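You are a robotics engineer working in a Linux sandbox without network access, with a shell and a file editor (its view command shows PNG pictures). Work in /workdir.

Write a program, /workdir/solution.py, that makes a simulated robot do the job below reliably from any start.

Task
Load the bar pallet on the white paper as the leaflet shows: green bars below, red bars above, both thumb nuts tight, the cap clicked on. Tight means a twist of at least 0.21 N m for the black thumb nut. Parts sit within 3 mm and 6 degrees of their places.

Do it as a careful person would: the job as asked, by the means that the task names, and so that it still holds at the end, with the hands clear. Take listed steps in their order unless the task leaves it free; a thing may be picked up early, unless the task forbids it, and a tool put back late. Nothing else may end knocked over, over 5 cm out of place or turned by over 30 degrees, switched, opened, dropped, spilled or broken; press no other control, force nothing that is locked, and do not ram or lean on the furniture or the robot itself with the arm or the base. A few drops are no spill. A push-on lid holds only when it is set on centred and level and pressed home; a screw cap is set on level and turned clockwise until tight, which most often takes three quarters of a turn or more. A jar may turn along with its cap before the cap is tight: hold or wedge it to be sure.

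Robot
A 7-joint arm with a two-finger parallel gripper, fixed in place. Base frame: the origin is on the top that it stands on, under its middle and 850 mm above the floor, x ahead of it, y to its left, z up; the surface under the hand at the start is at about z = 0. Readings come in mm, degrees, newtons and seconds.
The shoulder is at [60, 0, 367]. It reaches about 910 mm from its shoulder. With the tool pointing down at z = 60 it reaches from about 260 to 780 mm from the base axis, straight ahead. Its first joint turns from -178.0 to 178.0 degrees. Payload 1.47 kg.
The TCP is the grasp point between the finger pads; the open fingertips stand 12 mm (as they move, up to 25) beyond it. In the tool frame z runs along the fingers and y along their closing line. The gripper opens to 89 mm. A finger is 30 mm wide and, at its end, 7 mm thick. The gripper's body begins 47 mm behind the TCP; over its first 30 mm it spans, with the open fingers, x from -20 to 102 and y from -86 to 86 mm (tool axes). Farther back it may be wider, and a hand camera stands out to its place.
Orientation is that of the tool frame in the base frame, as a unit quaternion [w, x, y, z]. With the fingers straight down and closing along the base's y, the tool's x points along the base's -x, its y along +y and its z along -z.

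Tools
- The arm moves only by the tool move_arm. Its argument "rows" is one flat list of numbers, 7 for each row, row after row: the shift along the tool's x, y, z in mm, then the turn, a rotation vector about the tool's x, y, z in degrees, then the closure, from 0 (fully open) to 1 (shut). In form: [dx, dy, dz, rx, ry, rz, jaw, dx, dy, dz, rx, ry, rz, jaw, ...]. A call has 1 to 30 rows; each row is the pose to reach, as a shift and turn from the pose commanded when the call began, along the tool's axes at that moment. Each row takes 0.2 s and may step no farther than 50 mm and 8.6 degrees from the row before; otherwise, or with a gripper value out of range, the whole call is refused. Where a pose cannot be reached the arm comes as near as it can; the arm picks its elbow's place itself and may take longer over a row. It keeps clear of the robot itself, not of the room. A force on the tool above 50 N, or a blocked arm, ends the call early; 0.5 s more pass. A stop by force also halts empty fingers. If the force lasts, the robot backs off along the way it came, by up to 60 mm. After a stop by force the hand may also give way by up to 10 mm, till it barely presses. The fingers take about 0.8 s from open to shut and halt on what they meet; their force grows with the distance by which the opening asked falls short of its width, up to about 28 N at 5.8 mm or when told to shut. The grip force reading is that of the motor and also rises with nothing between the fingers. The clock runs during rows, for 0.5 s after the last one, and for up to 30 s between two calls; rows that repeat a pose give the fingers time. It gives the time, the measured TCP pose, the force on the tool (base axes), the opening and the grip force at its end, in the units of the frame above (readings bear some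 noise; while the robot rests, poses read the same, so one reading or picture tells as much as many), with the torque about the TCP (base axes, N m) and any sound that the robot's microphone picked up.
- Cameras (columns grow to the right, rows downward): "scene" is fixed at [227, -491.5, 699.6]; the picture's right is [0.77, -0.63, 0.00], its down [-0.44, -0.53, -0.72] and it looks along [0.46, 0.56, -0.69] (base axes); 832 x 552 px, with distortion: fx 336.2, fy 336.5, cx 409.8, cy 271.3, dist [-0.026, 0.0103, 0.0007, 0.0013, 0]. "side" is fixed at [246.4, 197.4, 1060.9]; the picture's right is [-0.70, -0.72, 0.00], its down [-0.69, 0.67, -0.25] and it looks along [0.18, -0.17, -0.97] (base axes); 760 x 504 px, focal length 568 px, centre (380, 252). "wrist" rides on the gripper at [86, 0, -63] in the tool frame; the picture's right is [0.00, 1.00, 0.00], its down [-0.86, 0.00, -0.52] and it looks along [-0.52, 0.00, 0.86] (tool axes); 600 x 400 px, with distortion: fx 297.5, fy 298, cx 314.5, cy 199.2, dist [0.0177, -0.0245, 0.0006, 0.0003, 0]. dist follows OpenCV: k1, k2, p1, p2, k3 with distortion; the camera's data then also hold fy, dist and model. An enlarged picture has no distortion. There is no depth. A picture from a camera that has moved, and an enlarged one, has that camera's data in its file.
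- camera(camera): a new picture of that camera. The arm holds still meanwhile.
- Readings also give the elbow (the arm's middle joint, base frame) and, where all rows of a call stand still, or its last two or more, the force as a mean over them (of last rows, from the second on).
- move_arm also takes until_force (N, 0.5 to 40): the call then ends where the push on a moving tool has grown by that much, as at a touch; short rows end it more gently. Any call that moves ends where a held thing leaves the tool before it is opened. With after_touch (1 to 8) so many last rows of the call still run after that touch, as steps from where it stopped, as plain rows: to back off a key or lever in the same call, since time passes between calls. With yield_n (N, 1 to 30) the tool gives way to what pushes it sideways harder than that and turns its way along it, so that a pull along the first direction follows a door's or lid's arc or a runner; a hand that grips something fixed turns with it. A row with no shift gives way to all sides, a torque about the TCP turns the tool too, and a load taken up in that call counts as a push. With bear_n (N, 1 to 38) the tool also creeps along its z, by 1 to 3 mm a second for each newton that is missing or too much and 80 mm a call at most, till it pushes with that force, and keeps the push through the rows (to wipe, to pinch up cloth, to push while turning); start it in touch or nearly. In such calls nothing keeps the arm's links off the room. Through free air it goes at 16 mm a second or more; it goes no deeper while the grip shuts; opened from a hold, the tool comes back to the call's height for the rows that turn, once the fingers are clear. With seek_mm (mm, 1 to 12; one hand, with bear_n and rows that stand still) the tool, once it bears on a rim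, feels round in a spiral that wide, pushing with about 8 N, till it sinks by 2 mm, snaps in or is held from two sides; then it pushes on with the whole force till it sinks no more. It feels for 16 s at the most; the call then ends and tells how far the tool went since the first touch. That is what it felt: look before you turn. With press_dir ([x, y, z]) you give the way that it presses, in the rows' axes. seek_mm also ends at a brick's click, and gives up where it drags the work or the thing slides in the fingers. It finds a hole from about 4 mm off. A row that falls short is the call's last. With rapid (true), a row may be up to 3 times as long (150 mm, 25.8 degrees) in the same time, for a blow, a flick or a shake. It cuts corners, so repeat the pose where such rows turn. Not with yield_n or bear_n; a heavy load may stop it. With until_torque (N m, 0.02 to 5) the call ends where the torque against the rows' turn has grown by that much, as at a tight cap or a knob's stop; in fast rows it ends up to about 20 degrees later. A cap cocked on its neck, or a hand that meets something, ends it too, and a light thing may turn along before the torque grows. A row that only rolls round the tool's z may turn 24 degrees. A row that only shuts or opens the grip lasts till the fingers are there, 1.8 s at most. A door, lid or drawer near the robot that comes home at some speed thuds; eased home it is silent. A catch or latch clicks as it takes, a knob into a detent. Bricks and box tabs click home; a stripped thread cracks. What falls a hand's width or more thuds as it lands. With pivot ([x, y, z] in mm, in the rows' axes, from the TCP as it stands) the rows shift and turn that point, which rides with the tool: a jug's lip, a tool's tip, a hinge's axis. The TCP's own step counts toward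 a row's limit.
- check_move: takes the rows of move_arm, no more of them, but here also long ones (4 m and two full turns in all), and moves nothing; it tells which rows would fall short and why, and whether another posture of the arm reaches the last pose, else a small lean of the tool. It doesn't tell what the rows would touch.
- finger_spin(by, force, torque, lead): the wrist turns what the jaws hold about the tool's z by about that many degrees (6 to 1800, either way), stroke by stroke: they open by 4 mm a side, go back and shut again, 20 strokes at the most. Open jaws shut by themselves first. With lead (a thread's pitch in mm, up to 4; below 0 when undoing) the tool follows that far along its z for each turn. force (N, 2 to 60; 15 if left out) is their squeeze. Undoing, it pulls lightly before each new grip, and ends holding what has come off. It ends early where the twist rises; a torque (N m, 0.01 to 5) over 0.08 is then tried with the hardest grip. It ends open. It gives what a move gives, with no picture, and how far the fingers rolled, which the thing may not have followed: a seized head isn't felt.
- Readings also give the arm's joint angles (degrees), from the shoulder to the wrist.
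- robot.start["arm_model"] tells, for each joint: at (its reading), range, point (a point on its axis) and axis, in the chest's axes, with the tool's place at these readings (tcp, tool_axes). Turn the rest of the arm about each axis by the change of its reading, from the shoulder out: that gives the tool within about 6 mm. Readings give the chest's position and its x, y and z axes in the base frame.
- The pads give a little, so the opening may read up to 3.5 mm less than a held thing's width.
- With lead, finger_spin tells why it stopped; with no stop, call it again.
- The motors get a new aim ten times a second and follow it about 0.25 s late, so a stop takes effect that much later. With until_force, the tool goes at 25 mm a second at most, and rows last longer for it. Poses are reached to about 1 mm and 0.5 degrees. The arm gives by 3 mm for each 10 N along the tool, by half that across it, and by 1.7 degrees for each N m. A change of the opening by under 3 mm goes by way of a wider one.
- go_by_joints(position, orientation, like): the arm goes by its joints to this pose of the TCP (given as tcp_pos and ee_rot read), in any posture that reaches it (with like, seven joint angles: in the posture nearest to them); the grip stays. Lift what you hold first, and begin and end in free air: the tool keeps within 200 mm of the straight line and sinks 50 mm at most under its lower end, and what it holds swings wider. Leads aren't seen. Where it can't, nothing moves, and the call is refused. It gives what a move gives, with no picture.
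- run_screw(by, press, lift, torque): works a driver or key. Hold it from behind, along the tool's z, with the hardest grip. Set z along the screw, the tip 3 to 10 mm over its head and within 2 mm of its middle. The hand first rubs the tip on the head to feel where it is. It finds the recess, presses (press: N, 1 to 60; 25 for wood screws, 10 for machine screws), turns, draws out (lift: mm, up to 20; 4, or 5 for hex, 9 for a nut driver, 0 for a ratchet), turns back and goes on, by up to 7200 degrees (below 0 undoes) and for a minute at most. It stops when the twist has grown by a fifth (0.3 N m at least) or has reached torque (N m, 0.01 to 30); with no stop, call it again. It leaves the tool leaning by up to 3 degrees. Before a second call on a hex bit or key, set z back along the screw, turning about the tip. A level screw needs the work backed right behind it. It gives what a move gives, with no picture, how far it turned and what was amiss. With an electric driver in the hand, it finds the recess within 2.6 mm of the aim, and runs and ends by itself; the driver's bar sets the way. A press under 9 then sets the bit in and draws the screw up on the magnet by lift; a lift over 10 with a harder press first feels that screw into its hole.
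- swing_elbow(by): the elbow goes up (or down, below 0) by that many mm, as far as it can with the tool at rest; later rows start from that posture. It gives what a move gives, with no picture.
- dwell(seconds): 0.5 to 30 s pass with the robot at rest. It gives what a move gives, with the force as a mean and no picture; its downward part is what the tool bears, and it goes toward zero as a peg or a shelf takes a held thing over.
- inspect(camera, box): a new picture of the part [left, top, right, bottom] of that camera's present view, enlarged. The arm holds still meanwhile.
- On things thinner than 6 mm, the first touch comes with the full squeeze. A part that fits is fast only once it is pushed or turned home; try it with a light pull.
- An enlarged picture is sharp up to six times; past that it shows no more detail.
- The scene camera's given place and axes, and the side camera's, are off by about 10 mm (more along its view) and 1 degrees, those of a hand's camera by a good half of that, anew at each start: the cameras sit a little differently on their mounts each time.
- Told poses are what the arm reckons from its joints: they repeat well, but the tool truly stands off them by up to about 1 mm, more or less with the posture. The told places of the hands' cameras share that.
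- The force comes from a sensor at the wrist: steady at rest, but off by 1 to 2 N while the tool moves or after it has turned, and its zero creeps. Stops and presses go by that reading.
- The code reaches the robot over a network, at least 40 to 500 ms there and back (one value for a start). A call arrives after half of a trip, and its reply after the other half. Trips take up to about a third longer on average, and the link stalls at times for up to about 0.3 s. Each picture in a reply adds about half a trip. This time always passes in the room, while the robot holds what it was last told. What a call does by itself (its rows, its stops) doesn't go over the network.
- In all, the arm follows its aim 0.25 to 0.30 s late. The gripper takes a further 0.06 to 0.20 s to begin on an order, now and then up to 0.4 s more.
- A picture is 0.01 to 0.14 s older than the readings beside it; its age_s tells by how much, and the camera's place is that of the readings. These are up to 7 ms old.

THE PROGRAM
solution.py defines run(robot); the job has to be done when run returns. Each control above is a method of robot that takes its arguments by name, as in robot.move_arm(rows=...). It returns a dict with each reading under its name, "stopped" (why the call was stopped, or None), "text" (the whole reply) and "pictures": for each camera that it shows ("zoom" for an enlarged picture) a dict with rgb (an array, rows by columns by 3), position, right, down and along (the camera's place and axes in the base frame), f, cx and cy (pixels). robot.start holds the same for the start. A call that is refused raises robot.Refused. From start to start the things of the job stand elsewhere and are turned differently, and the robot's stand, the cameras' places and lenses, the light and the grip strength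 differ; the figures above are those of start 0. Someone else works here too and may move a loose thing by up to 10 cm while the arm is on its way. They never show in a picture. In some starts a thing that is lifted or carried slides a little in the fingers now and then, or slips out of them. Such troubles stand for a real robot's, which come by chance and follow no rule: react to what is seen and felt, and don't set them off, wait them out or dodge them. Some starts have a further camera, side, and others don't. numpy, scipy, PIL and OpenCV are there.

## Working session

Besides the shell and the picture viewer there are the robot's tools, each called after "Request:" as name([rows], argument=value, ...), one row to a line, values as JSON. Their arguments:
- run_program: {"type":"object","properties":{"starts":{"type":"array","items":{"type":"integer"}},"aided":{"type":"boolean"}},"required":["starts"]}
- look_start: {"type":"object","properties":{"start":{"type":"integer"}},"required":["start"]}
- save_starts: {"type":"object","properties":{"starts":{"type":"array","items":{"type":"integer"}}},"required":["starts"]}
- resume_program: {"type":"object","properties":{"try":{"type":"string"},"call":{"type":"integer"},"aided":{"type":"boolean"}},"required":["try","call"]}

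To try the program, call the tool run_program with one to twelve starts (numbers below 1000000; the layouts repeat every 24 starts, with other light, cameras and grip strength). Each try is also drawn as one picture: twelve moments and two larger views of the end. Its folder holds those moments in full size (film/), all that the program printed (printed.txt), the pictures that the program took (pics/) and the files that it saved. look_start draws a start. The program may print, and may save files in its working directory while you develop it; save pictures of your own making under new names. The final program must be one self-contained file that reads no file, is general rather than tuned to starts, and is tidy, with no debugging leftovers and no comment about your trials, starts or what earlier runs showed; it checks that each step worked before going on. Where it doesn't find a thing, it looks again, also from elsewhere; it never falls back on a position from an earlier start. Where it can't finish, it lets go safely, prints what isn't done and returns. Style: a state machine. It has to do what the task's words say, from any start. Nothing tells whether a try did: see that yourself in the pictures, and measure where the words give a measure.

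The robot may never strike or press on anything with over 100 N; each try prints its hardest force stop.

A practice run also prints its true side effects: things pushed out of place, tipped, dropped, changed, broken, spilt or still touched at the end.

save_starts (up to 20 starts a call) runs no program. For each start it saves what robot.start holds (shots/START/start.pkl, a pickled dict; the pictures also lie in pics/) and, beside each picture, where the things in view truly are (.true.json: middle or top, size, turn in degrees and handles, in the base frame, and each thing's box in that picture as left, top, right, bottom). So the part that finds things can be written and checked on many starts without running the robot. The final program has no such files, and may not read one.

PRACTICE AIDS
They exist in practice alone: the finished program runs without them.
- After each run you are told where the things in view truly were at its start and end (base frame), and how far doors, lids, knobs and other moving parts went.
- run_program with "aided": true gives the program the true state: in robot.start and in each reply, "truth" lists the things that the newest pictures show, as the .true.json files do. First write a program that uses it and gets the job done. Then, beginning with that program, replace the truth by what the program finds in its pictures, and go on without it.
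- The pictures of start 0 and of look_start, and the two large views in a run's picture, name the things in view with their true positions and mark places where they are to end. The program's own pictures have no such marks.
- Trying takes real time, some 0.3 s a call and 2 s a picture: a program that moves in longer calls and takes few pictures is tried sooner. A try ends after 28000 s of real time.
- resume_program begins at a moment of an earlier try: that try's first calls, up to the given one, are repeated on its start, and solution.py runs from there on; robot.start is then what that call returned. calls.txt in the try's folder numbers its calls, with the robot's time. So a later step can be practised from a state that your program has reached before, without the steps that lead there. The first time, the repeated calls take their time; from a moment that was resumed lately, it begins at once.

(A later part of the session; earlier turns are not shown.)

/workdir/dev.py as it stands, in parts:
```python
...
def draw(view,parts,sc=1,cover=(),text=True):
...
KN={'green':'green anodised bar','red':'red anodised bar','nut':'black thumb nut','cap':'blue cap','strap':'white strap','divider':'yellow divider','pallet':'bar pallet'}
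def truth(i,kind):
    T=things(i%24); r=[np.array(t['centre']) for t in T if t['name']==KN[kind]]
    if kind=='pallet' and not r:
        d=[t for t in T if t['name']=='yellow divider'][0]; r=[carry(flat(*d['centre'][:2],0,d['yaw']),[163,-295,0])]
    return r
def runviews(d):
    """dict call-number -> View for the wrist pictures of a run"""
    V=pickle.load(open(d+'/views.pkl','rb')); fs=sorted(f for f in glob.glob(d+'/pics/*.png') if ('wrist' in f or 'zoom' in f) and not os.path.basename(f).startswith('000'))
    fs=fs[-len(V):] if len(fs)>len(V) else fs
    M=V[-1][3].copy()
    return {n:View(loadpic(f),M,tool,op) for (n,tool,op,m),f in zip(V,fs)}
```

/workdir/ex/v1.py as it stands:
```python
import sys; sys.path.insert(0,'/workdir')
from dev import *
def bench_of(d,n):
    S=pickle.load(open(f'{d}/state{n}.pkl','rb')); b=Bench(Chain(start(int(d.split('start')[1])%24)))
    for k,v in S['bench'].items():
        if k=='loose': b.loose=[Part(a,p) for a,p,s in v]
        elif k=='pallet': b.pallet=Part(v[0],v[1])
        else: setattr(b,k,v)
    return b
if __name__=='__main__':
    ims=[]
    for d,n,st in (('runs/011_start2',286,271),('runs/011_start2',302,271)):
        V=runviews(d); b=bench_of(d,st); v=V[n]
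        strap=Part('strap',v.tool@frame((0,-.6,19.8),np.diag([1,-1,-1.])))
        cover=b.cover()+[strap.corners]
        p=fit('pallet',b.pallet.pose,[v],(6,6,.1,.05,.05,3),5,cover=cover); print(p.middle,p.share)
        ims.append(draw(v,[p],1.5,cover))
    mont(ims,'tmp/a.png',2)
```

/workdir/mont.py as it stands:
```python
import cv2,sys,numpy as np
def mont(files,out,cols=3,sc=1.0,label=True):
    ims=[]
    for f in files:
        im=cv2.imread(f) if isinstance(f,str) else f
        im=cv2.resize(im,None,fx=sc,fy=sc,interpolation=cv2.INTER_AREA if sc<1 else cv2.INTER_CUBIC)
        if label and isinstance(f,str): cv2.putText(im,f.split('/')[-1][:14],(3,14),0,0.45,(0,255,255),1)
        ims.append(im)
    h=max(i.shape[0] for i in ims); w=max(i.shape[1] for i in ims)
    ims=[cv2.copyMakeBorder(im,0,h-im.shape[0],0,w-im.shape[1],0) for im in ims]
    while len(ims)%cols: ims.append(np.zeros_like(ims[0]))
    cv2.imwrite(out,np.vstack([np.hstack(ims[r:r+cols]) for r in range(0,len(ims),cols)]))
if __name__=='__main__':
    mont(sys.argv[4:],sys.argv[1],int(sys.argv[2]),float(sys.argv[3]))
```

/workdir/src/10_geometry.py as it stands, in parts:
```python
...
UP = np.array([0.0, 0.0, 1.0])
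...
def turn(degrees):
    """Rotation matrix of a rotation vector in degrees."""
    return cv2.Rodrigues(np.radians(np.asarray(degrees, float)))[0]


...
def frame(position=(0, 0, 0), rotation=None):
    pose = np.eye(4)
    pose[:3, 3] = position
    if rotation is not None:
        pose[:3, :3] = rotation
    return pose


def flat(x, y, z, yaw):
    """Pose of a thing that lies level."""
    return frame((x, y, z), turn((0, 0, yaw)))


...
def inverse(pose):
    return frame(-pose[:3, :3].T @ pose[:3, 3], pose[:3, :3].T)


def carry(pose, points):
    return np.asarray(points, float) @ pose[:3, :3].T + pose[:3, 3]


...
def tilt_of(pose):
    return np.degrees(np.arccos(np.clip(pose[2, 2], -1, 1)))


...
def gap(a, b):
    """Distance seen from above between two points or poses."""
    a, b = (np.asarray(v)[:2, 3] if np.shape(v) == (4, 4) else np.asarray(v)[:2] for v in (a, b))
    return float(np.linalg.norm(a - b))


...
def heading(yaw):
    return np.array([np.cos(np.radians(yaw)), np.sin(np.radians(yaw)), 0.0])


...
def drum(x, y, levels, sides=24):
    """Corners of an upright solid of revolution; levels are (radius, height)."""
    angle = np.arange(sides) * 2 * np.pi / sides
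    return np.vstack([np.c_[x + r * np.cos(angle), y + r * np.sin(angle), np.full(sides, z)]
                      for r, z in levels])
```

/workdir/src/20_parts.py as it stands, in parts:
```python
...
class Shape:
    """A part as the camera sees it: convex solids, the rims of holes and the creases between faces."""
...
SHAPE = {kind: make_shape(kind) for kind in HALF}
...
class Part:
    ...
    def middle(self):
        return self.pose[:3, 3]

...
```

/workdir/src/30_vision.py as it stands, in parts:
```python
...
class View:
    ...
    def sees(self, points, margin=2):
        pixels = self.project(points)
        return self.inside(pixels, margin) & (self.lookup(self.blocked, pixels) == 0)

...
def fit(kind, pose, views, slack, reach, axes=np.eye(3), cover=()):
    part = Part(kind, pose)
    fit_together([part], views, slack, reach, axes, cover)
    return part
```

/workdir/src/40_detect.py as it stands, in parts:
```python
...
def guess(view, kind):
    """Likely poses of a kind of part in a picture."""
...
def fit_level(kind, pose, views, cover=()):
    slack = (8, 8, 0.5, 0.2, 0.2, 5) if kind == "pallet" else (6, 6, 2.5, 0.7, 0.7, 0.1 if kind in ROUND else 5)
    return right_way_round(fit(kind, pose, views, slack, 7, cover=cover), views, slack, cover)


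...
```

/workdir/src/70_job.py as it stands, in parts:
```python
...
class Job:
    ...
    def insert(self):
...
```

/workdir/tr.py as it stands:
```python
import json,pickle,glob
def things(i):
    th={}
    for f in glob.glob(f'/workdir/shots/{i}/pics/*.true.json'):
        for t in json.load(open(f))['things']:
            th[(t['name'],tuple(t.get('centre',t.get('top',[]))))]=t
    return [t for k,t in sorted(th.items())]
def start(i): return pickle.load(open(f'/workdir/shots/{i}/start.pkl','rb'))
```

```bash
cd /workdir && cat > ex/v3.py <<'E'
import sys; sys.path.insert(0,'/workdir'); sys.path.insert(0,'/workdir/ex')
from v1 import *
ims=[]
for d,ns in (('runs/012_start10',(446,447,458)),('runs/012_start4',(408,409,420)),('runs/012_start2',(581,582,592))):
    V=runviews(d)
    for n in ns:
        ims.append(np.clip(V[n].rgb[...,::-1]/255,0,1)**0.6*255)
mont([i.astype(np.uint8) for i in ims],'tmp/a.png',3,0.8)
E
python3 ex/v3.py
```

```text
(no output)
```

View /workdir/tmp/a.png

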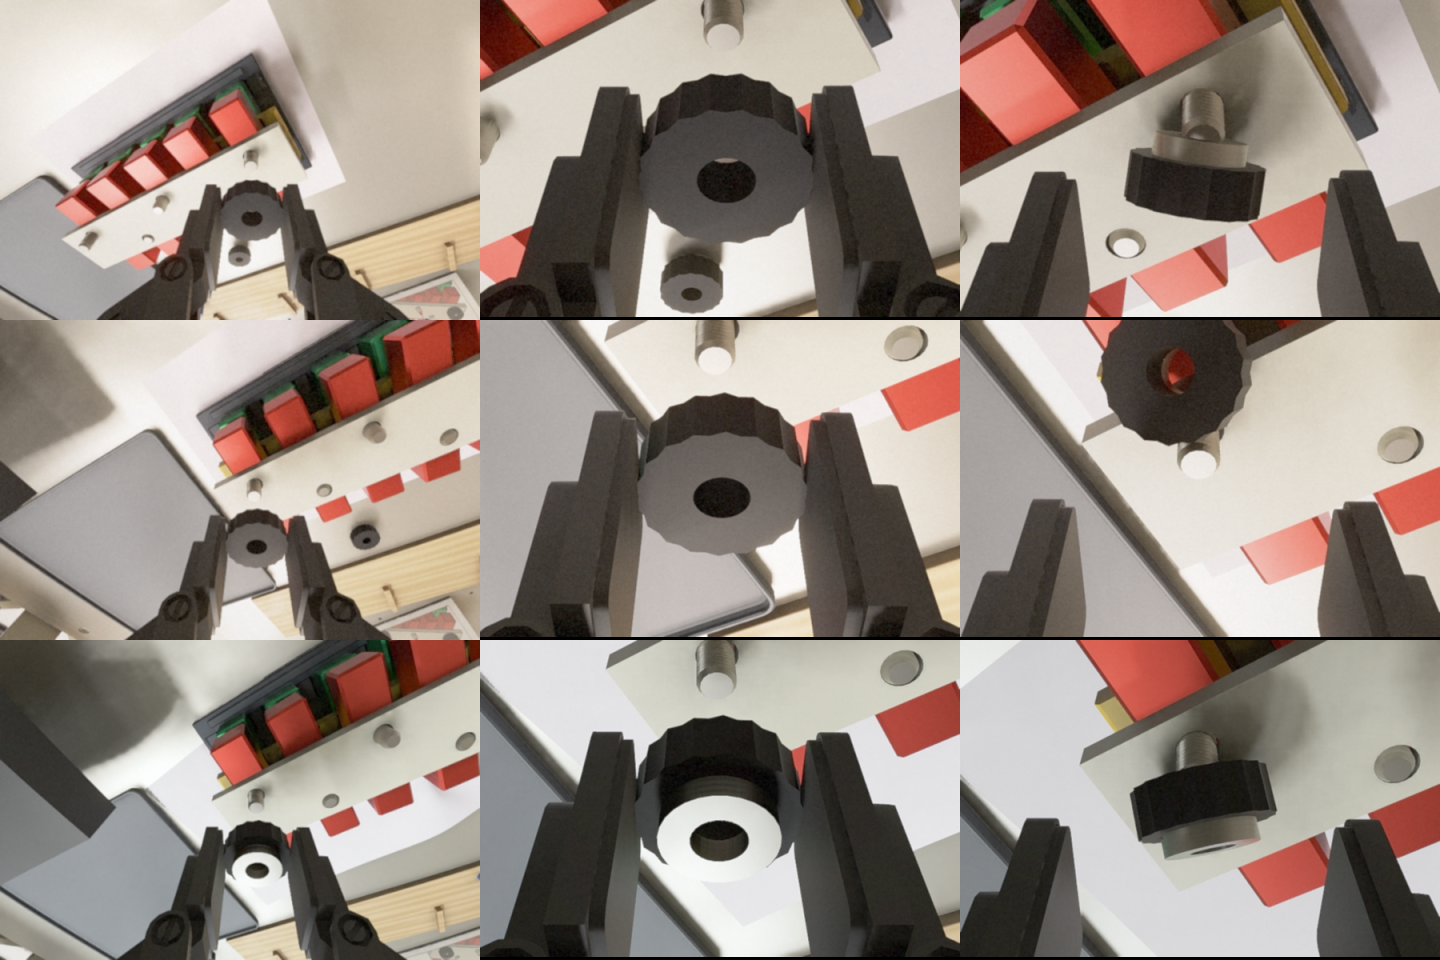

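```bash
cd /workdir
python3 - <<'E'
exec(open('/workdir/dev.py').read())
for i in (0,4,9,15,17,20,21,10,3,12):
    print(i,[(t['name'][-3:],t['size'],t['tilt'],t['centre'][2],t['foot_top_z']) for t in things(i) if t['name'] in(KN['nut'],KN['cap'])])
E
grep -h "^    nut\|^    cap\|mount" runs/012_start{9,5,3,10}/log.txt | cut -c1-90 | head -50
```

```text
0 [('nut', [32.0, 30.0, 16.0], 0, 8.0, [0.0, 16.0]), ('nut', [32.0, 30.0, 16.0], 0, 8.0, [0.0, 16.0]), ('cap', [20.0, 20.0, 18.0], 0, 9.0, [0.0, 18.0])]
4 [('nut', [32.0, 30.0, 16.0], 0, 8.0, [0.0, 16.0]), ('nut', [32.0, 30.0, 16.0], 0, 8.0, [0.0, 16.0]), ('cap', [20.0, 20.0, 18.0], 0, 9.0, [0.0, 18.0])]
9 [('nut', [32.0, 30.0, 16.0], 0, 8.0, [0.0, 16.0]), ('nut', [32.0, 30.0, 16.0], 0, 8.0, [0.0, 16.0]), ('cap', [20.0, 20.0, 18.0], 0, 9.0, [0.0, 18.0])]
15 [('nut', [32.0, 30.0, 16.0], 7, 9.0, [-1.0, 20.0]), ('nut', [32.0, 30.0, 16.0], 0, 16.0, [8.0, 24.0]), ('cap', [20.0, 20.0, 18.0], 0, 17.0, [8.0, 26.0])]
17 [('nut', [32.0, 30.0, 16.0], 0, 8.0, [0.0, 16.0]), ('nut', [32.0, 30.0, 16.0], 34, 13.0, [-3.0, 29.0]), ('cap', [20.0, 20.0, 18.0], 0, 9.0, [0.0, 18.0])]
20 [('nut', [32.0, 30.0, 16.0], 0, 8.0, [0.0, 16.0]), ('nut', [32.0, 30.0, 16.0], 44, 13.0, [-7.0, 33.0]), ('cap', [20.0, 20.0, 18.0], 0, 17.0, [8.0, 26.0])]
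21 [('nut', [32.0, 30.0, 16.0], 0, 8.0, [0.0, 16.0]), ('nut', [32.0, 30.0, 16.0], 33, 13.0, [-6.0, 31.0]), ('cap', [20.0, 20.0, 18.0], 0, 9.0, [0.0, 18.0])]
10 [('nut', [32.0, 30.0, 16.0], 2, 12.0, [4.0, 21.0]), ('nut', [32.0, 30.0, 16.0], 0, 8.0, [0.0, 16.0]), ('cap', [20.0, 20.0, 18.0], 0, 17.0, [8.0, 26.0])]
3 [('nut', [32.0, 30.0, 16.0], 0, 8.0, [0.0, 16.0]), ('nut', [32.0, 30.0, 16.0], 0, 16.0, [8.0, 24.0]), ('cap', [20.0, 20.0, 18.0], 26, 16.0, [3.0, 30.0])]
12 [('nut', [32.0, 30.0, 16.0], 0, 8.0, [0.0, 16.0]), ('nut', [32.0, 30.0, 16.0], 0, 8.0, [0.0, 16.0]), ('cap', [20.0, 20.0, 18.0], 90, 10.0, [-2.0, 21.0])]
  mount [-1.6, -0.8, 2.3, 0.3, 0.1, -0.0] pallet ('[ 452.3 -218.3   -0.2] y0.0 t0.1', np.f
    cap [ 341.3 -357.2    8.8] y0.0 t0.1 1.0 0.73
  mount [-1.6, -0.8, 2.3, 0.3, 0.1, -0.0] pallet ('[ 450.8 -218.2    0.1] y2.0 t0.1', np.f
    cap [ 341.3 -357.2    9.1] y0.0 t0.0 1.0 0.73
  mount [-1.6, -0.8, 2.3, 0.3, 0.1, -0.0] pallet ('[ 450.8 -218.2    0.1] y2.0 t0.1', np.f
    cap [ 341.6 -357.4    8.8] y0.0 t0.1 1.0 0.83
  mount [-1.6, -0.8, 2.3, 0.3, 0.1, -0.0] pallet ('[ 450.8 -218.2    0.1] y2.0 t0.1', np.f
    cap [ 341.4 -357.3    9. ] y0.0 t0.0 1.0 0.74
  mount [-1.6, -0.8, 2.3, 0.3, 0.1, -0.0] pallet ('[ 450.8 -218.2    0.1] y2.0 t0.1', np.f
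    cap [ 341.5 -356.7    8.4] y-0.0 t0.1 1.0 0.62
  mount [-6.1, 5.5, -15.4, -0.1, -0.1, -0.3] pallet None
    cap [ 462.7 -269.1    8.8] y-0.1 t3.3 1.0 0.77
    nut [532.4  81.1  12.5] y-0.1 t0.0 1.0 0.86
  mount [-6.1, 5.5, -15.4, -0.1, -0.1, -0.3] pallet ('[473.  165.8  -0.6] y45.0 t0.2', np.
    cap [ 462.9 -269.8    8.7] y0.0 t0.1 1.0 0.59
  mount [-6.1, 5.5, -15.4, -0.1, -0.1, -0.3] pallet ('[446.  187.8  -0.5] y22.2 t0.1', np.
    cap [ 462.9 -269.5    8.3] y0.0 t0.4 1.0 0.77
  mount [-6.1, 5.5, -15.4, -0.1, -0.1, -0.3] pallet ('[446.1 187.9  -0.4] y22.2 t0.1', np.
    cap [ 462.9 -269.7    8.8] y0.0 t0.1 1.0 0.72
  mount [-6.1, 5.5, -15.4, -0.1, -0.1, -0.3] pallet ('[446.1 187.9  -0.4] y22.2 t0.1', np.
    cap [ 462.8 -268.6    9.6] y0.0 t0.6 1.0 0.61
  mount [-6.1, 5.5, -15.4, -0.1, -0.1, -0.3] pallet ('[446.1 187.9  -0.4] y22.2 t0.1', np.
    cap [ 462.7 -269.6    8.2] y0.0 t0.2 1.0 0.65
  mount [0.4, 1.1, 7.1, -0.4, -0.1, -0.8] pallet ('[218.1 252.4  -0.1] y90.0 t0.1', np.flo
    cap [404.5  49.6  16.5] y-0.5 t26.0 0.97 0.65
  mount [0.4, 1.1, 7.1, -0.4, -0.1, -0.8] pallet ('[218.2 252.6  -0.4] y90.1 t0.2', np.flo
    cap [405.   49.2  15.8] y0.6 t24.8 1.0 0.68
  mount [0.4, 1.1, 7.1, -0.4, -0.1, -0.8] pallet ('[217.8 252.6  -0.5] y90.1 t0.1', np.flo
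    cap [404.6  49.6  16. ] y1.0 t25.3 0.97 0.65
  mount [0.4, 1.1, 7.1, -0.4, -0.1, -0.8] pallet ('[221.2 248.1  -0.5] y86.5 t0.1', np.flo
    cap [403.8  50.2  16.8] y0.5 t27.1 0.99 0.66
  mount [0.4, 1.1, 7.1, -0.4, -0.1, -0.8] pallet ('[221.5 249.   -0.3] y86.5 t0.2', np.flo
    cap [404.7  49.4  15.8] y-2.6 t24.7 1.0 0.77
  mount [0.4, 1.1, 7.1, -0.4, -0.1, -0.8] pallet ('[221.5 249.   -0.3] y86.5 t0.2', np.flo
  mount [0.4, 1.1, 7.1, -0.4, -0.1, -0.8] pallet ('[221.5 249.   -0.3] y86.5 t0.2', np.flo
    cap [404.6  49.4  16.7] y2.0 t24.5 0.98 0.72
  mount [0.3, 2.0, -4.4, -0.0, -0.1, 0.3] pallet ('[ 451.9 -219.3   -1.3] y0.1 t0.2', np.f
    nut [ 273.2 -398.3   10. ] y1.0 t3.9 0.93 0.77
  mount [0.3, 2.0, -4.4, -0.0, -0.1, 0.3] pallet ('[ 185.5 -212.3   -1.3] y0.1 t0.0', np.f
    cap [ 293.8 -446.5   14.2] y-0.0 t0.2 1.0 0.76
  mount [0.3, 2.0, -4.4, -0.0, -0.1, 0.3] pallet ('[ 449.  -216.8   -1.6] y1.3 t0.0', np.f
    cap [ 294.4 -445.6   14.9] y0.0 t0.2 0.97 0.71
    nut [ 273.1 -397.6   11.3] y0.3 t2.4 0.93 0.78
  mount [0.3, 2.0, -4.4, -0.0, -0.1, 0.3] pallet ('[ 448.1 -217.3   -1.6] y1.3 t0.0', np.f
    cap [ 294.  -446.4   14.1] y-0.1 t0.2 1.0 0.75
  mount [0.3, 2.0, -4.4, -0.0, -0.1, 0.3] pallet ('[ 448.1 -217.3   -1.6] y1.3 t0.0', np.f
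    cap [ 294.5 -446.6   13.7] y0.1 t0.1 0.94 0.66
  mount [0.3, 2.0, -4.4, -0.0, -0.1, 0.3] pallet ('[ 448.1 -217.3   -1.6] y1.3 t0.0', np.f
    cap [ 294.1 -446.5   14.1] y0.0 t0.2 1.0 0.78
```

```bash
cd /workdir && cat > ex/v4.py <<'E'
import sys; sys.path.insert(0,'/workdir'); sys.path.insert(0,'/workdir/ex')
from v1 import *
ims=[]
for s in (9,5,3,10):
    d='runs/012_start%d'%s; V=runviews(d); T=truth(s,'nut')+truth(s,'cap')
    ns=[n for n in V if V[n].focal[0]<400][:6]
    for n in ns:
        v=V[n]; g=guess(v,'nut'); ps=[fit_level('nut',p,[v]) for p in g]
        vis=[bool(v.sees(t[None])[0]) for t in T]
        print(s,n,'vis',vis,[(np.round(p.middle[:2]).tolist(),round(p.share,2),'T' if min(gap(p.middle,t) for t in T)<12 else '') for p in ps][:7])
    print('zooms',[n for n in V if V[n].focal[0]>400 and n<45])
    ims+= [draw(V[n],[]) for n in ns[:3]]
mont(ims,'tmp/a.png',3,0.9)
E
python3 ex/v4.py
```

```text
9 7 vis [False, False, False] [([-172.0, -425.0], np.float64(0.28), ''), ([-169.0, -306.0], np.float64(0.2), ''), ([-49.0, -424.0], np.float64(0.37), ''), ([-139.0, -525.0], np.float64(0.28), ''), ([160.0, -663.0], np.float64(0.31), ''), ([131.0, -250.0], np.float64(0.38), ''), ([252.0, -651.0], np.float64(0.33), '')]
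9 11 vis [True, True, True] [([443.0, -372.0], np.float64(1.0), 'T'), ([500.0, -350.0], np.float64(1.0), 'T'), ([259.0, -651.0], np.float64(0.4), ''), ([845.0, -484.0], np.float64(0.27), ''), ([166.0, -662.0], np.float64(0.3), ''), ([112.0, -279.0], np.float64(0.26), ''), ([403.0, -658.0], np.float64(0.3), '')]
9 18 vis [False, True, False] [([502.0, -351.0], np.float64(0.59), 'T'), ([355.0, -166.0], np.float64(0.16), ''), ([547.0, -168.0], np.float64(0.24), ''), ([282.0, -163.0], np.float64(0.3), ''), ([914.0, -98.0], np.float64(0.12), ''), ([927.0, -147.0], np.float64(0.15), ''), ([803.0, -293.0], np.float64(0.33), '')]
9 21 vis [False, False, False] [([622.0, 146.0], np.float64(0.29), ''), ([283.0, -164.0], np.float64(0.19), ''), ([579.0, 148.0], np.float64(0.18), ''), ([441.0, -172.0], np.float64(0.23), ''), ([280.0, -214.0], np.float64(0.11), ''), ([581.0, 196.0], np.float64(0.37), ''), ([958.0, -149.0], np.float64(0.13), '')]
9 24 vis [True, True, True] [([503.0, -348.0], np.float64(0.94), 'T'), ([446.0, -369.0], np.float64(1.0), 'T'), ([358.0, -267.0], np.float64(0.33), ''), ([173.0, -249.0], np.float64(0.2), ''), ([423.0, -266.0], np.float64(0.22), ''), ([281.0, -402.0], np.float64(0.29), ''), ([173.0, -177.0], np.float64(0.24), '')]
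9 27 vis [True, True, True] [([446.0, -371.0], np.float64(1.0), 'T'), ([503.0, -350.0], np.float64(0.83), 'T'), ([317.0, -649.0], np.float64(0.29), ''), ([242.0, -648.0], np.float64(0.26), ''), ([383.0, -267.0], np.float64(0.31), ''), ([357.0, -265.0], np.float64(0.17), ''), ([283.0, -161.0], np.float64(0.29), '')]
zooms [8, 12, 13, 14]
5 7 vis [False, False, True] [([296.0, -250.0], np.float64(0.25), ''), ([605.0, -246.0], np.float64(0.46), ''), ([390.0, -173.0], np.float64(0.19), ''), ([188.0, -678.0], np.float64(0.35), ''), ([178.0, -436.0], np.float64(0.28), ''), ([162.0, -54.0], np.float64(0.29), ''), ([281.0, -480.0], np.float64(0.48), '')]
5 12 vis [True, True, True] [([602.0, 50.0], np.float64(1.0), 'T'), ([534.0, 83.0], np.float64(1.0), 'T'), ([678.0, -182.0], np.float64(0.41), ''), ([727.0, -134.0], np.float64(0.31), ''), ([727.0, -256.0], np.float64(0.18), ''), ([852.0, -139.0], np.float64(0.15), ''), ([296.0, -255.0], np.float64(0.27), '')]
5 18 vis [True, True, True] [([602.0, 50.0], np.float64(1.0), 'T'), ([533.0, 83.0], np.float64(0.92), 'T'), ([678.0, -181.0], np.float64(0.41), ''), ([854.0, -138.0], np.float64(0.28), ''), ([726.0, -134.0], np.float64(0.35), ''), ([727.0, -255.0], np.float64(0.18), ''), ([295.0, -255.0], np.float64(0.27), '')]
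5 22 vis [True, True, True] [([600.0, 48.0], np.float64(0.96), 'T'), ([533.0, 82.0], np.float64(1.0), 'T'), ([954.0, -114.0], np.float64(0.28), ''), ([736.0, -130.0], np.float64(0.32), ''), ([393.0, 151.0], np.float64(0.21), ''), ([482.0, 306.0], 0.0, ''), ([516.0, 228.0], np.float64(0.26), '')]
5 25 vis [False, False, True] [([389.0, -173.0], np.float64(0.17), ''), ([191.0, -419.0], np.float64(0.31), ''), ([301.0, -256.0], np.float64(0.17), ''), ([156.0, -52.0], np.float64(0.19), ''), ([479.0, -502.0], np.float64(0.24), ''), ([170.0, -551.0], np.float64(0.33), ''), ([28.0, -401.0], np.float64(0.46), '')]
5 28 vis [False, False, True] [([299.0, -252.0], np.float64(0.18), ''), ([179.0, -434.0], np.float64(0.32), ''), ([605.0, -245.0], np.float64(0.37), ''), ([389.0, -174.0], np.float64(0.16), ''), ([555.0, -290.0], np.float64(0.16), ''), ([274.0, -475.0], np.float64(0.4), ''), ([187.0, -679.0], np.float64(0.39), '')]
zooms [8, 9, 13, 14, 15, 19, 33, 34, 38]
3 7 vis [False, False, False] [([-32.0, -314.0], np.float64(0.5), ''), ([307.0, -69.0], np.float64(0.29), ''), ([101.0, -784.0], np.float64(0.14), ''), ([240.0, 36.0], np.float64(0.2), ''), ([412.0, -490.0], np.float64(0.5), ''), ([246.0, -17.0], np.float64(0.18), ''), ([441.0, -367.0], np.float64(0.38), '')]
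3 12 vis [True, True, True] [([252.0, 464.0], np.float64(0.78), 'T'), ([437.0, 201.0], np.float64(1.0), 'T'), ([522.0, 717.0], np.float64(0.29), ''), ([617.0, 283.0], np.float64(0.38), ''), ([894.0, 211.0], np.float64(0.6), ''), ([408.0, 81.0], np.float64(0.39), ''), ([488.0, 626.0], np.float64(0.41), '')]
3 17 vis [True, False, False] [([252.0, 468.0], np.float64(0.72), 'T'), ([292.0, 602.0], np.float64(0.34), ''), ([447.0, 609.0], np.float64(0.27), ''), ([252.0, 601.0], np.float64(0.32), ''), ([165.0, 82.0], np.float64(0.24), ''), ([-200.0, 469.0], np.float64(0.22), ''), ([170.0, 348.0], np.float64(0.14), '')]
3 21 vis [True, False, False] [([251.0, 467.0], np.float64(1.0), 'T'), ([250.0, 640.0], np.float64(0.44), ''), ([288.0, 627.0], np.float64(0.28), ''), ([169.0, 237.0], np.float64(0.28), ''), ([172.0, 280.0], np.float64(0.21), ''), ([199.0, 83.0], np.float64(0.09), '')]
3 24 vis [True, True, True] [([443.0, 194.0], np.float64(0.94), 'T'), ([276.0, 279.0], np.float64(0.21), ''), ([268.0, 160.0], np.float64(0.35), ''), ([400.0, 67.0], np.float64(0.45), ''), ([250.0, 468.0], np.float64(0.9), 'T'), ([265.0, 350.0], np.float64(0.18), ''), ([662.0, 242.0], np.float64(0.35), '')]
3 28 vis [True, True, True] [([440.0, 195.0], np.float64(1.0), 'T'), ([619.0, 392.0], np.float64(0.38), ''), ([621.0, 271.0], np.float64(0.24), ''), ([251.0, 469.0], np.float64(0.77), 'T'), ([917.0, -23.0], np.float64(0.43), ''), ([610.0, 200.0], np.float64(0.32), ''), ([352.0, -639.0], np.float64(0.43), '')]
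zooms [8, 9, 13, 14, 18, 25]
10 7 vis [True, False, False] [([-167.0, -429.0], np.float64(0.24), ''), ([-135.0, -529.0], np.float64(0.32), ''), ([-43.0, -122.0], np.float64(0.18), ''), ([304.0, -653.0], np.float64(0.35), ''), ([182.0, -252.0], np.float64(0.28), ''), ([184.0, -165.0], np.float64(0.32), ''), ([-103.0, -888.0], np.float64(0.16), '')]
10 10 vis [True, True, True] [([415.0, -370.0], np.float64(0.92), 'T'), ([273.0, -398.0], np.float64(0.89), 'T'), ([548.0, -640.0], np.float64(0.15), ''), ([847.0, -242.0], np.float64(0.23), ''), ([543.0, -238.0], np.float64(0.17), ''), ([955.0, -150.0], 0.0, ''), ([734.0, -709.0], np.float64(0.38), '')]
10 16 vis [True, True, True] [([417.0, -371.0], np.float64(0.82), 'T'), ([273.0, -398.0], np.float64(0.71), 'T'), ([354.0, -177.0], np.float64(0.14), ''), ([452.0, -175.0], np.float64(0.31), ''), ([131.0, -170.0], np.float64(0.36), ''), ([816.0, -278.0], np.float64(0.39), ''), ([236.0, -240.0], np.float64(0.26), '')]
10 20 vis [True, True, True] [([416.0, -372.0], np.float64(0.94), 'T'), ([273.0, -398.0], np.float64(0.81), 'T'), ([358.0, -180.0], np.float64(0.26), ''), ([599.0, -686.0], np.float64(0.2), ''), ([541.0, -211.0], np.float64(0.21), ''), ([398.0, -637.0], np.float64(0.33), ''), ([282.0, -254.0], np.float64(0.21), '')]
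10 23 vis [True, False, True] [([274.0, -398.0], np.float64(0.74), 'T'), ([60.0, -753.0], np.float64(0.39), ''), ([289.0, -257.0], np.float64(0.22), ''), ([219.0, -258.0], np.float64(0.27), ''), ([179.0, -254.0], np.float64(0.32), ''), ([231.0, -213.0], np.float64(0.24), '')]
10 27 vis [True, False, True] [([274.0, -398.0], np.float64(0.77), 'T'), ([-122.0, -832.0], np.float64(0.45), ''), ([390.0, -637.0], np.float64(0.4), ''), ([-116.0, -544.0], np.float64(0.5), ''), ([283.0, -252.0], np.float64(0.24), ''), ([260.0, -863.0], np.float64(0.38), ''), ([284.0, -211.0], np.float64(0.17), '')]
zooms [11, 12, 13, 17, 24, 28]
```

View /workdir/tmp/a.png

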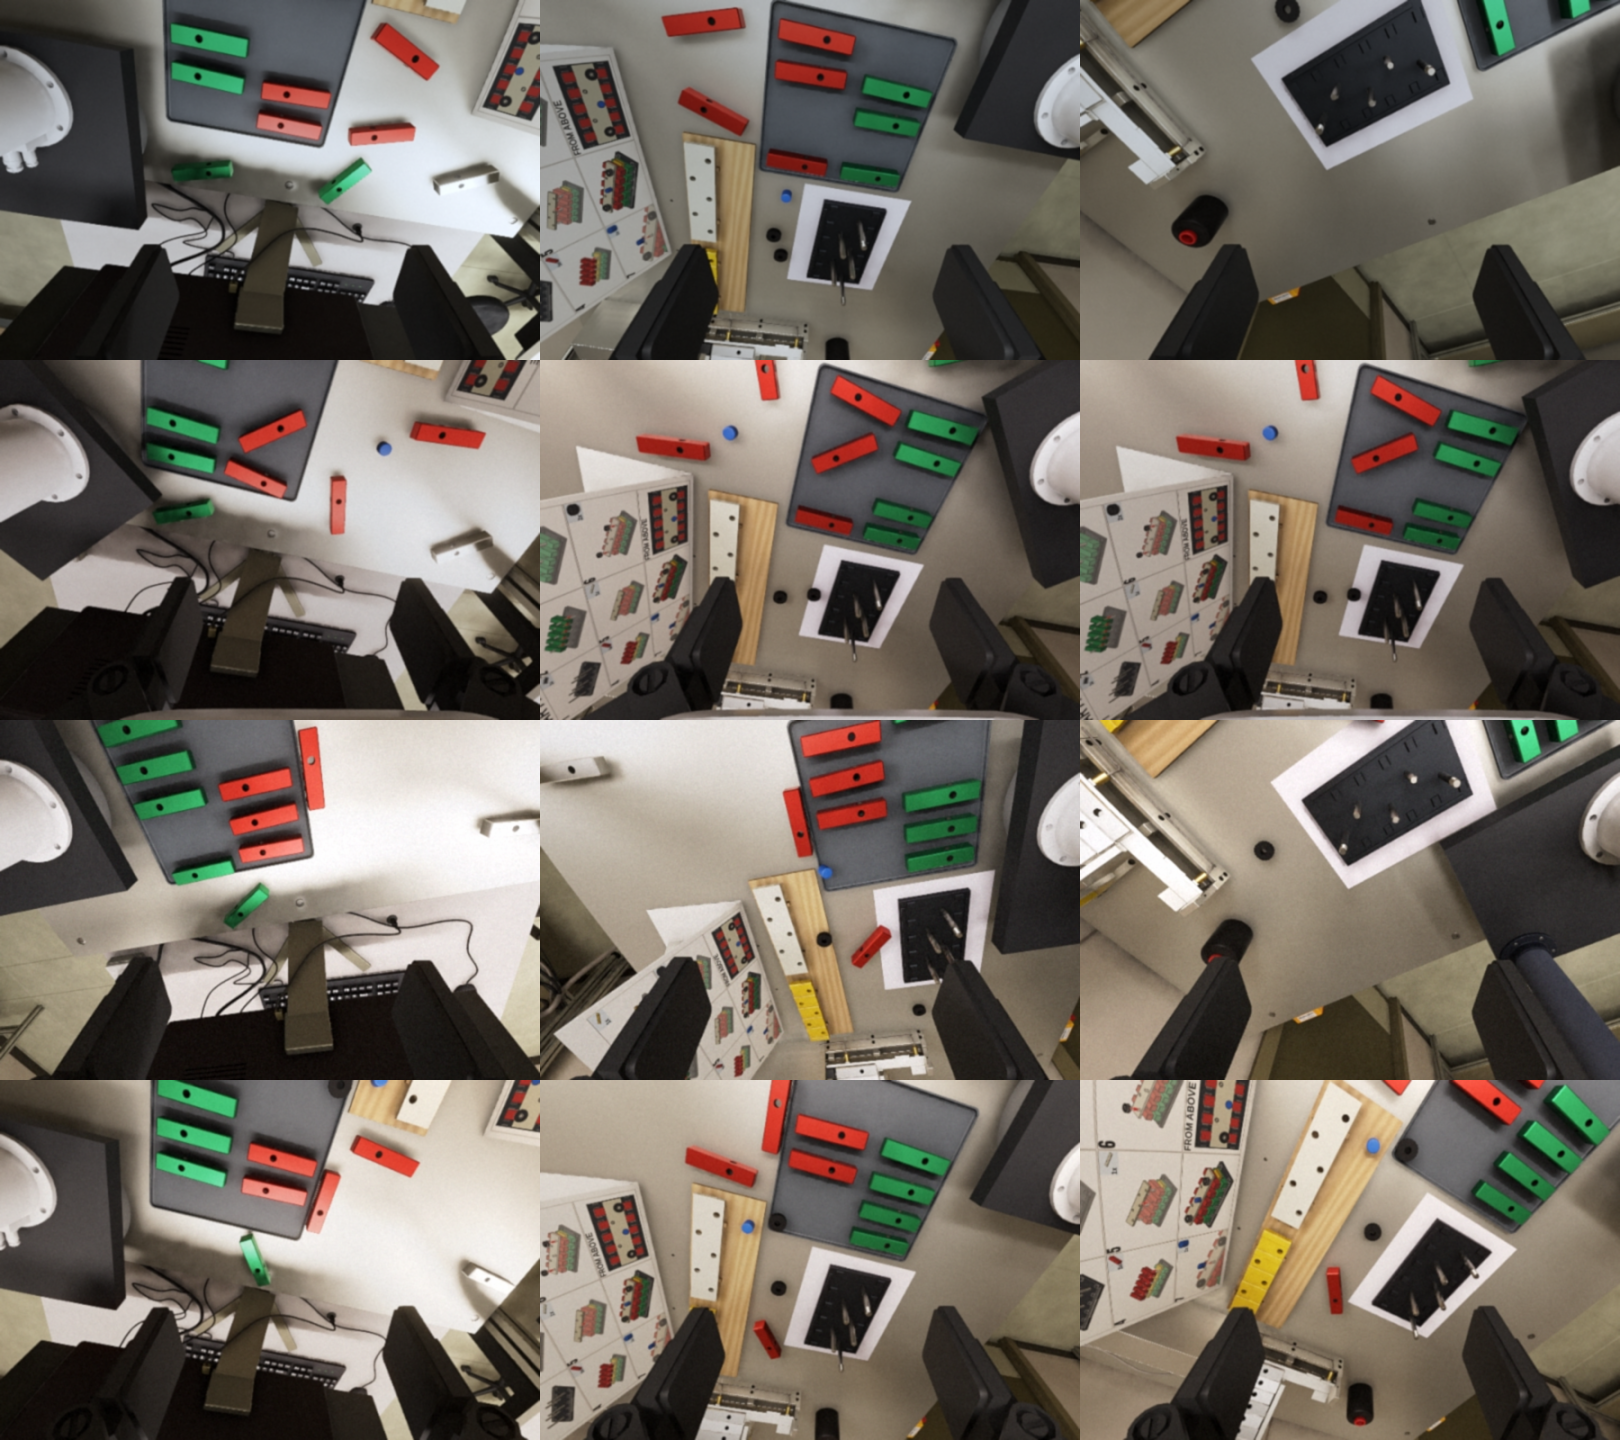

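```bash
cd /workdir && cat > ex/v5.py <<'E'
import sys; sys.path.insert(0,'/workdir'); sys.path.insert(0,'/workdir/ex')
from v1 import *
def nut_shape(R,zk,rb,rh=5.2):
    return Shape([(drum(0,0,[(R,zk),(R,8)]),'dark'),(drum(0,0,[(rb,-8),(rb,zk)]),'any')],[(8*n,n,rh) for n in (UP,-UP)])
V4=runviews('runs/012_start4'); V2=runviews('runs/012_start2'); V10=runviews('runs/012_start10'); V11=runviews('runs/011_start4')
# table nuts with known truth
zs=[(n,v) for n,v in V4.items() if v.focal[0]>400 and 385<n<400]; print([n for n,v in zs])
cases=[(zs[-1][1],flat(404,581,8,0)),(V11[316],flat(374,428,8,0)),(V11[299],flat(403.5,580.5,8,0))]
ims=[]
for R,zk,rh in ((15.5,-2,5.2),(16,-2,5.2),(15.7,-2,5.2),(15.7,-1,5.2),(15.7,-3,5.2),(15.7,-2,5.5),(15.7,-2,5.0),(16,-2,5.5)):
    SHAPE['nut']=Shape([(drum(0,0,[(R,zk),(R,8)]),'dark')],[(8*UP,UP,rh)])
    out=[]
    for v,p in cases:
        q=fit('nut',p,[v],(6,6,6,.5,.5,.1),5); out.append((q.middle.round(1).tolist(),round(float(q.share),2)))
    v=V4[409]; q=fit('nut',v.tool@frame((1,0,26),np.diag([1,-1,-1.])),[v],(4,2,4,.5,.5,.1),4); out.append((carry(inverse(v.tool),q.middle).round(1).tolist(),round(float(q.share),2)))
    print(R,zk,rh,out)
SHAPE['nut']=nut_shape(15.7,-2,10.5)
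def best(v,c):
    ps=[fit('nut',frame(c,turn(t*heading(y))),[v],(8,8,8,15,15,15),6) for t in (0,45,90,135,180) for y in range(0,360,45)]
    return max(ps,key=lambda p:p.share)
for v,c in ((cases[0][0],(404,581,8)),(V4[409],carry(V4[409].tool,(1,0,26))),(V2[582],carry(V2[582].tool,(1,0,22))),(V2[592],(178,310,95)),(V10[458],(525,-208,93)),(V4[420],(189,375,83))):
    q=best(v,c); print(q.middle,tilt_of(q.pose),q.share); im=draw(v,[q]); ims.append((np.clip(im/255,0,1)**.6*255).astype(np.uint8))
mont(ims,'tmp/a.png',3,0.9)
E
python3 ex/v5.py
```

```text
[396]
15.5 -2 5.2 [([404.0, 581.8, 11.3], 0.91), ([374.2, 427.1, 11.3], 0.9), ([404.3, 581.0, 11.3], 0.89), ([2.0, -0.1, 25.1], 0.94)]
16 -2 5.2 [([402.1, 580.5, 5.2], 0.92), ([373.4, 429.4, 5.1], 0.9), ([402.0, 580.3, 5.0], 0.89), ([0.2, -0.1, 26.8], 0.93)]
15.7 -2 5.2 [([403.3, 581.3, 9.0], 0.91), ([373.9, 428.0, 9.0], 0.9), ([403.4, 580.7, 8.8], 0.89), ([1.3, -0.1, 25.8], 0.94)]
15.7 -1 5.2 [([403.7, 581.6, 10.0], 0.89), ([374.0, 427.6, 9.6], 0.88), ([403.9, 580.9, 9.7], 0.86), ([3.0, -0.2, 24.5], 0.91)]
15.7 -3 5.2 [([402.9, 581.0, 8.0], 0.93), ([373.7, 428.4, 8.1], 0.91), ([403.1, 580.6, 8.2], 0.9), ([-0.4, -0.1, 27.2], 0.96)]
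15.7 -2 5.5 [([403.2, 581.3, 8.6], 0.92), ([373.8, 428.1, 8.3], 0.9), ([403.3, 580.7, 8.3], 0.88), ([0.8, -0.1, 26.4], 0.87)]
15.7 -2 5.0 [([403.3, 581.3, 8.9], 0.92), ([373.9, 428.0, 8.9], 0.9), ([403.4, 580.7, 8.7], 0.89), ([1.2, -0.1, 26.0], 0.96)]
16 -2 5.5 [([402.0, 580.5, 4.9], 0.92), ([373.3, 429.5, 4.7], 0.9), ([402.0, 580.3, 4.7], 0.89), ([-0.4, -0.1, 27.5], 0.94)]
[403.41 581.56   9.08] 4.408570408693713 0.7157534246575342
[204.6  371.34 128.75] 1.63327153295643 0.7116104868913857
[171.67 310.54 131.71] 177.40594411002107 0.7338129496402878
[175.31 310.82  97.14] 133.07690218883212 0.7777777777777778
[ 524.29 -208.64   91.4 ] 46.62840188194989 0.675531914893617
[183.84 379.25  92.12] 139.86766726161218 0.5098814229249012
```

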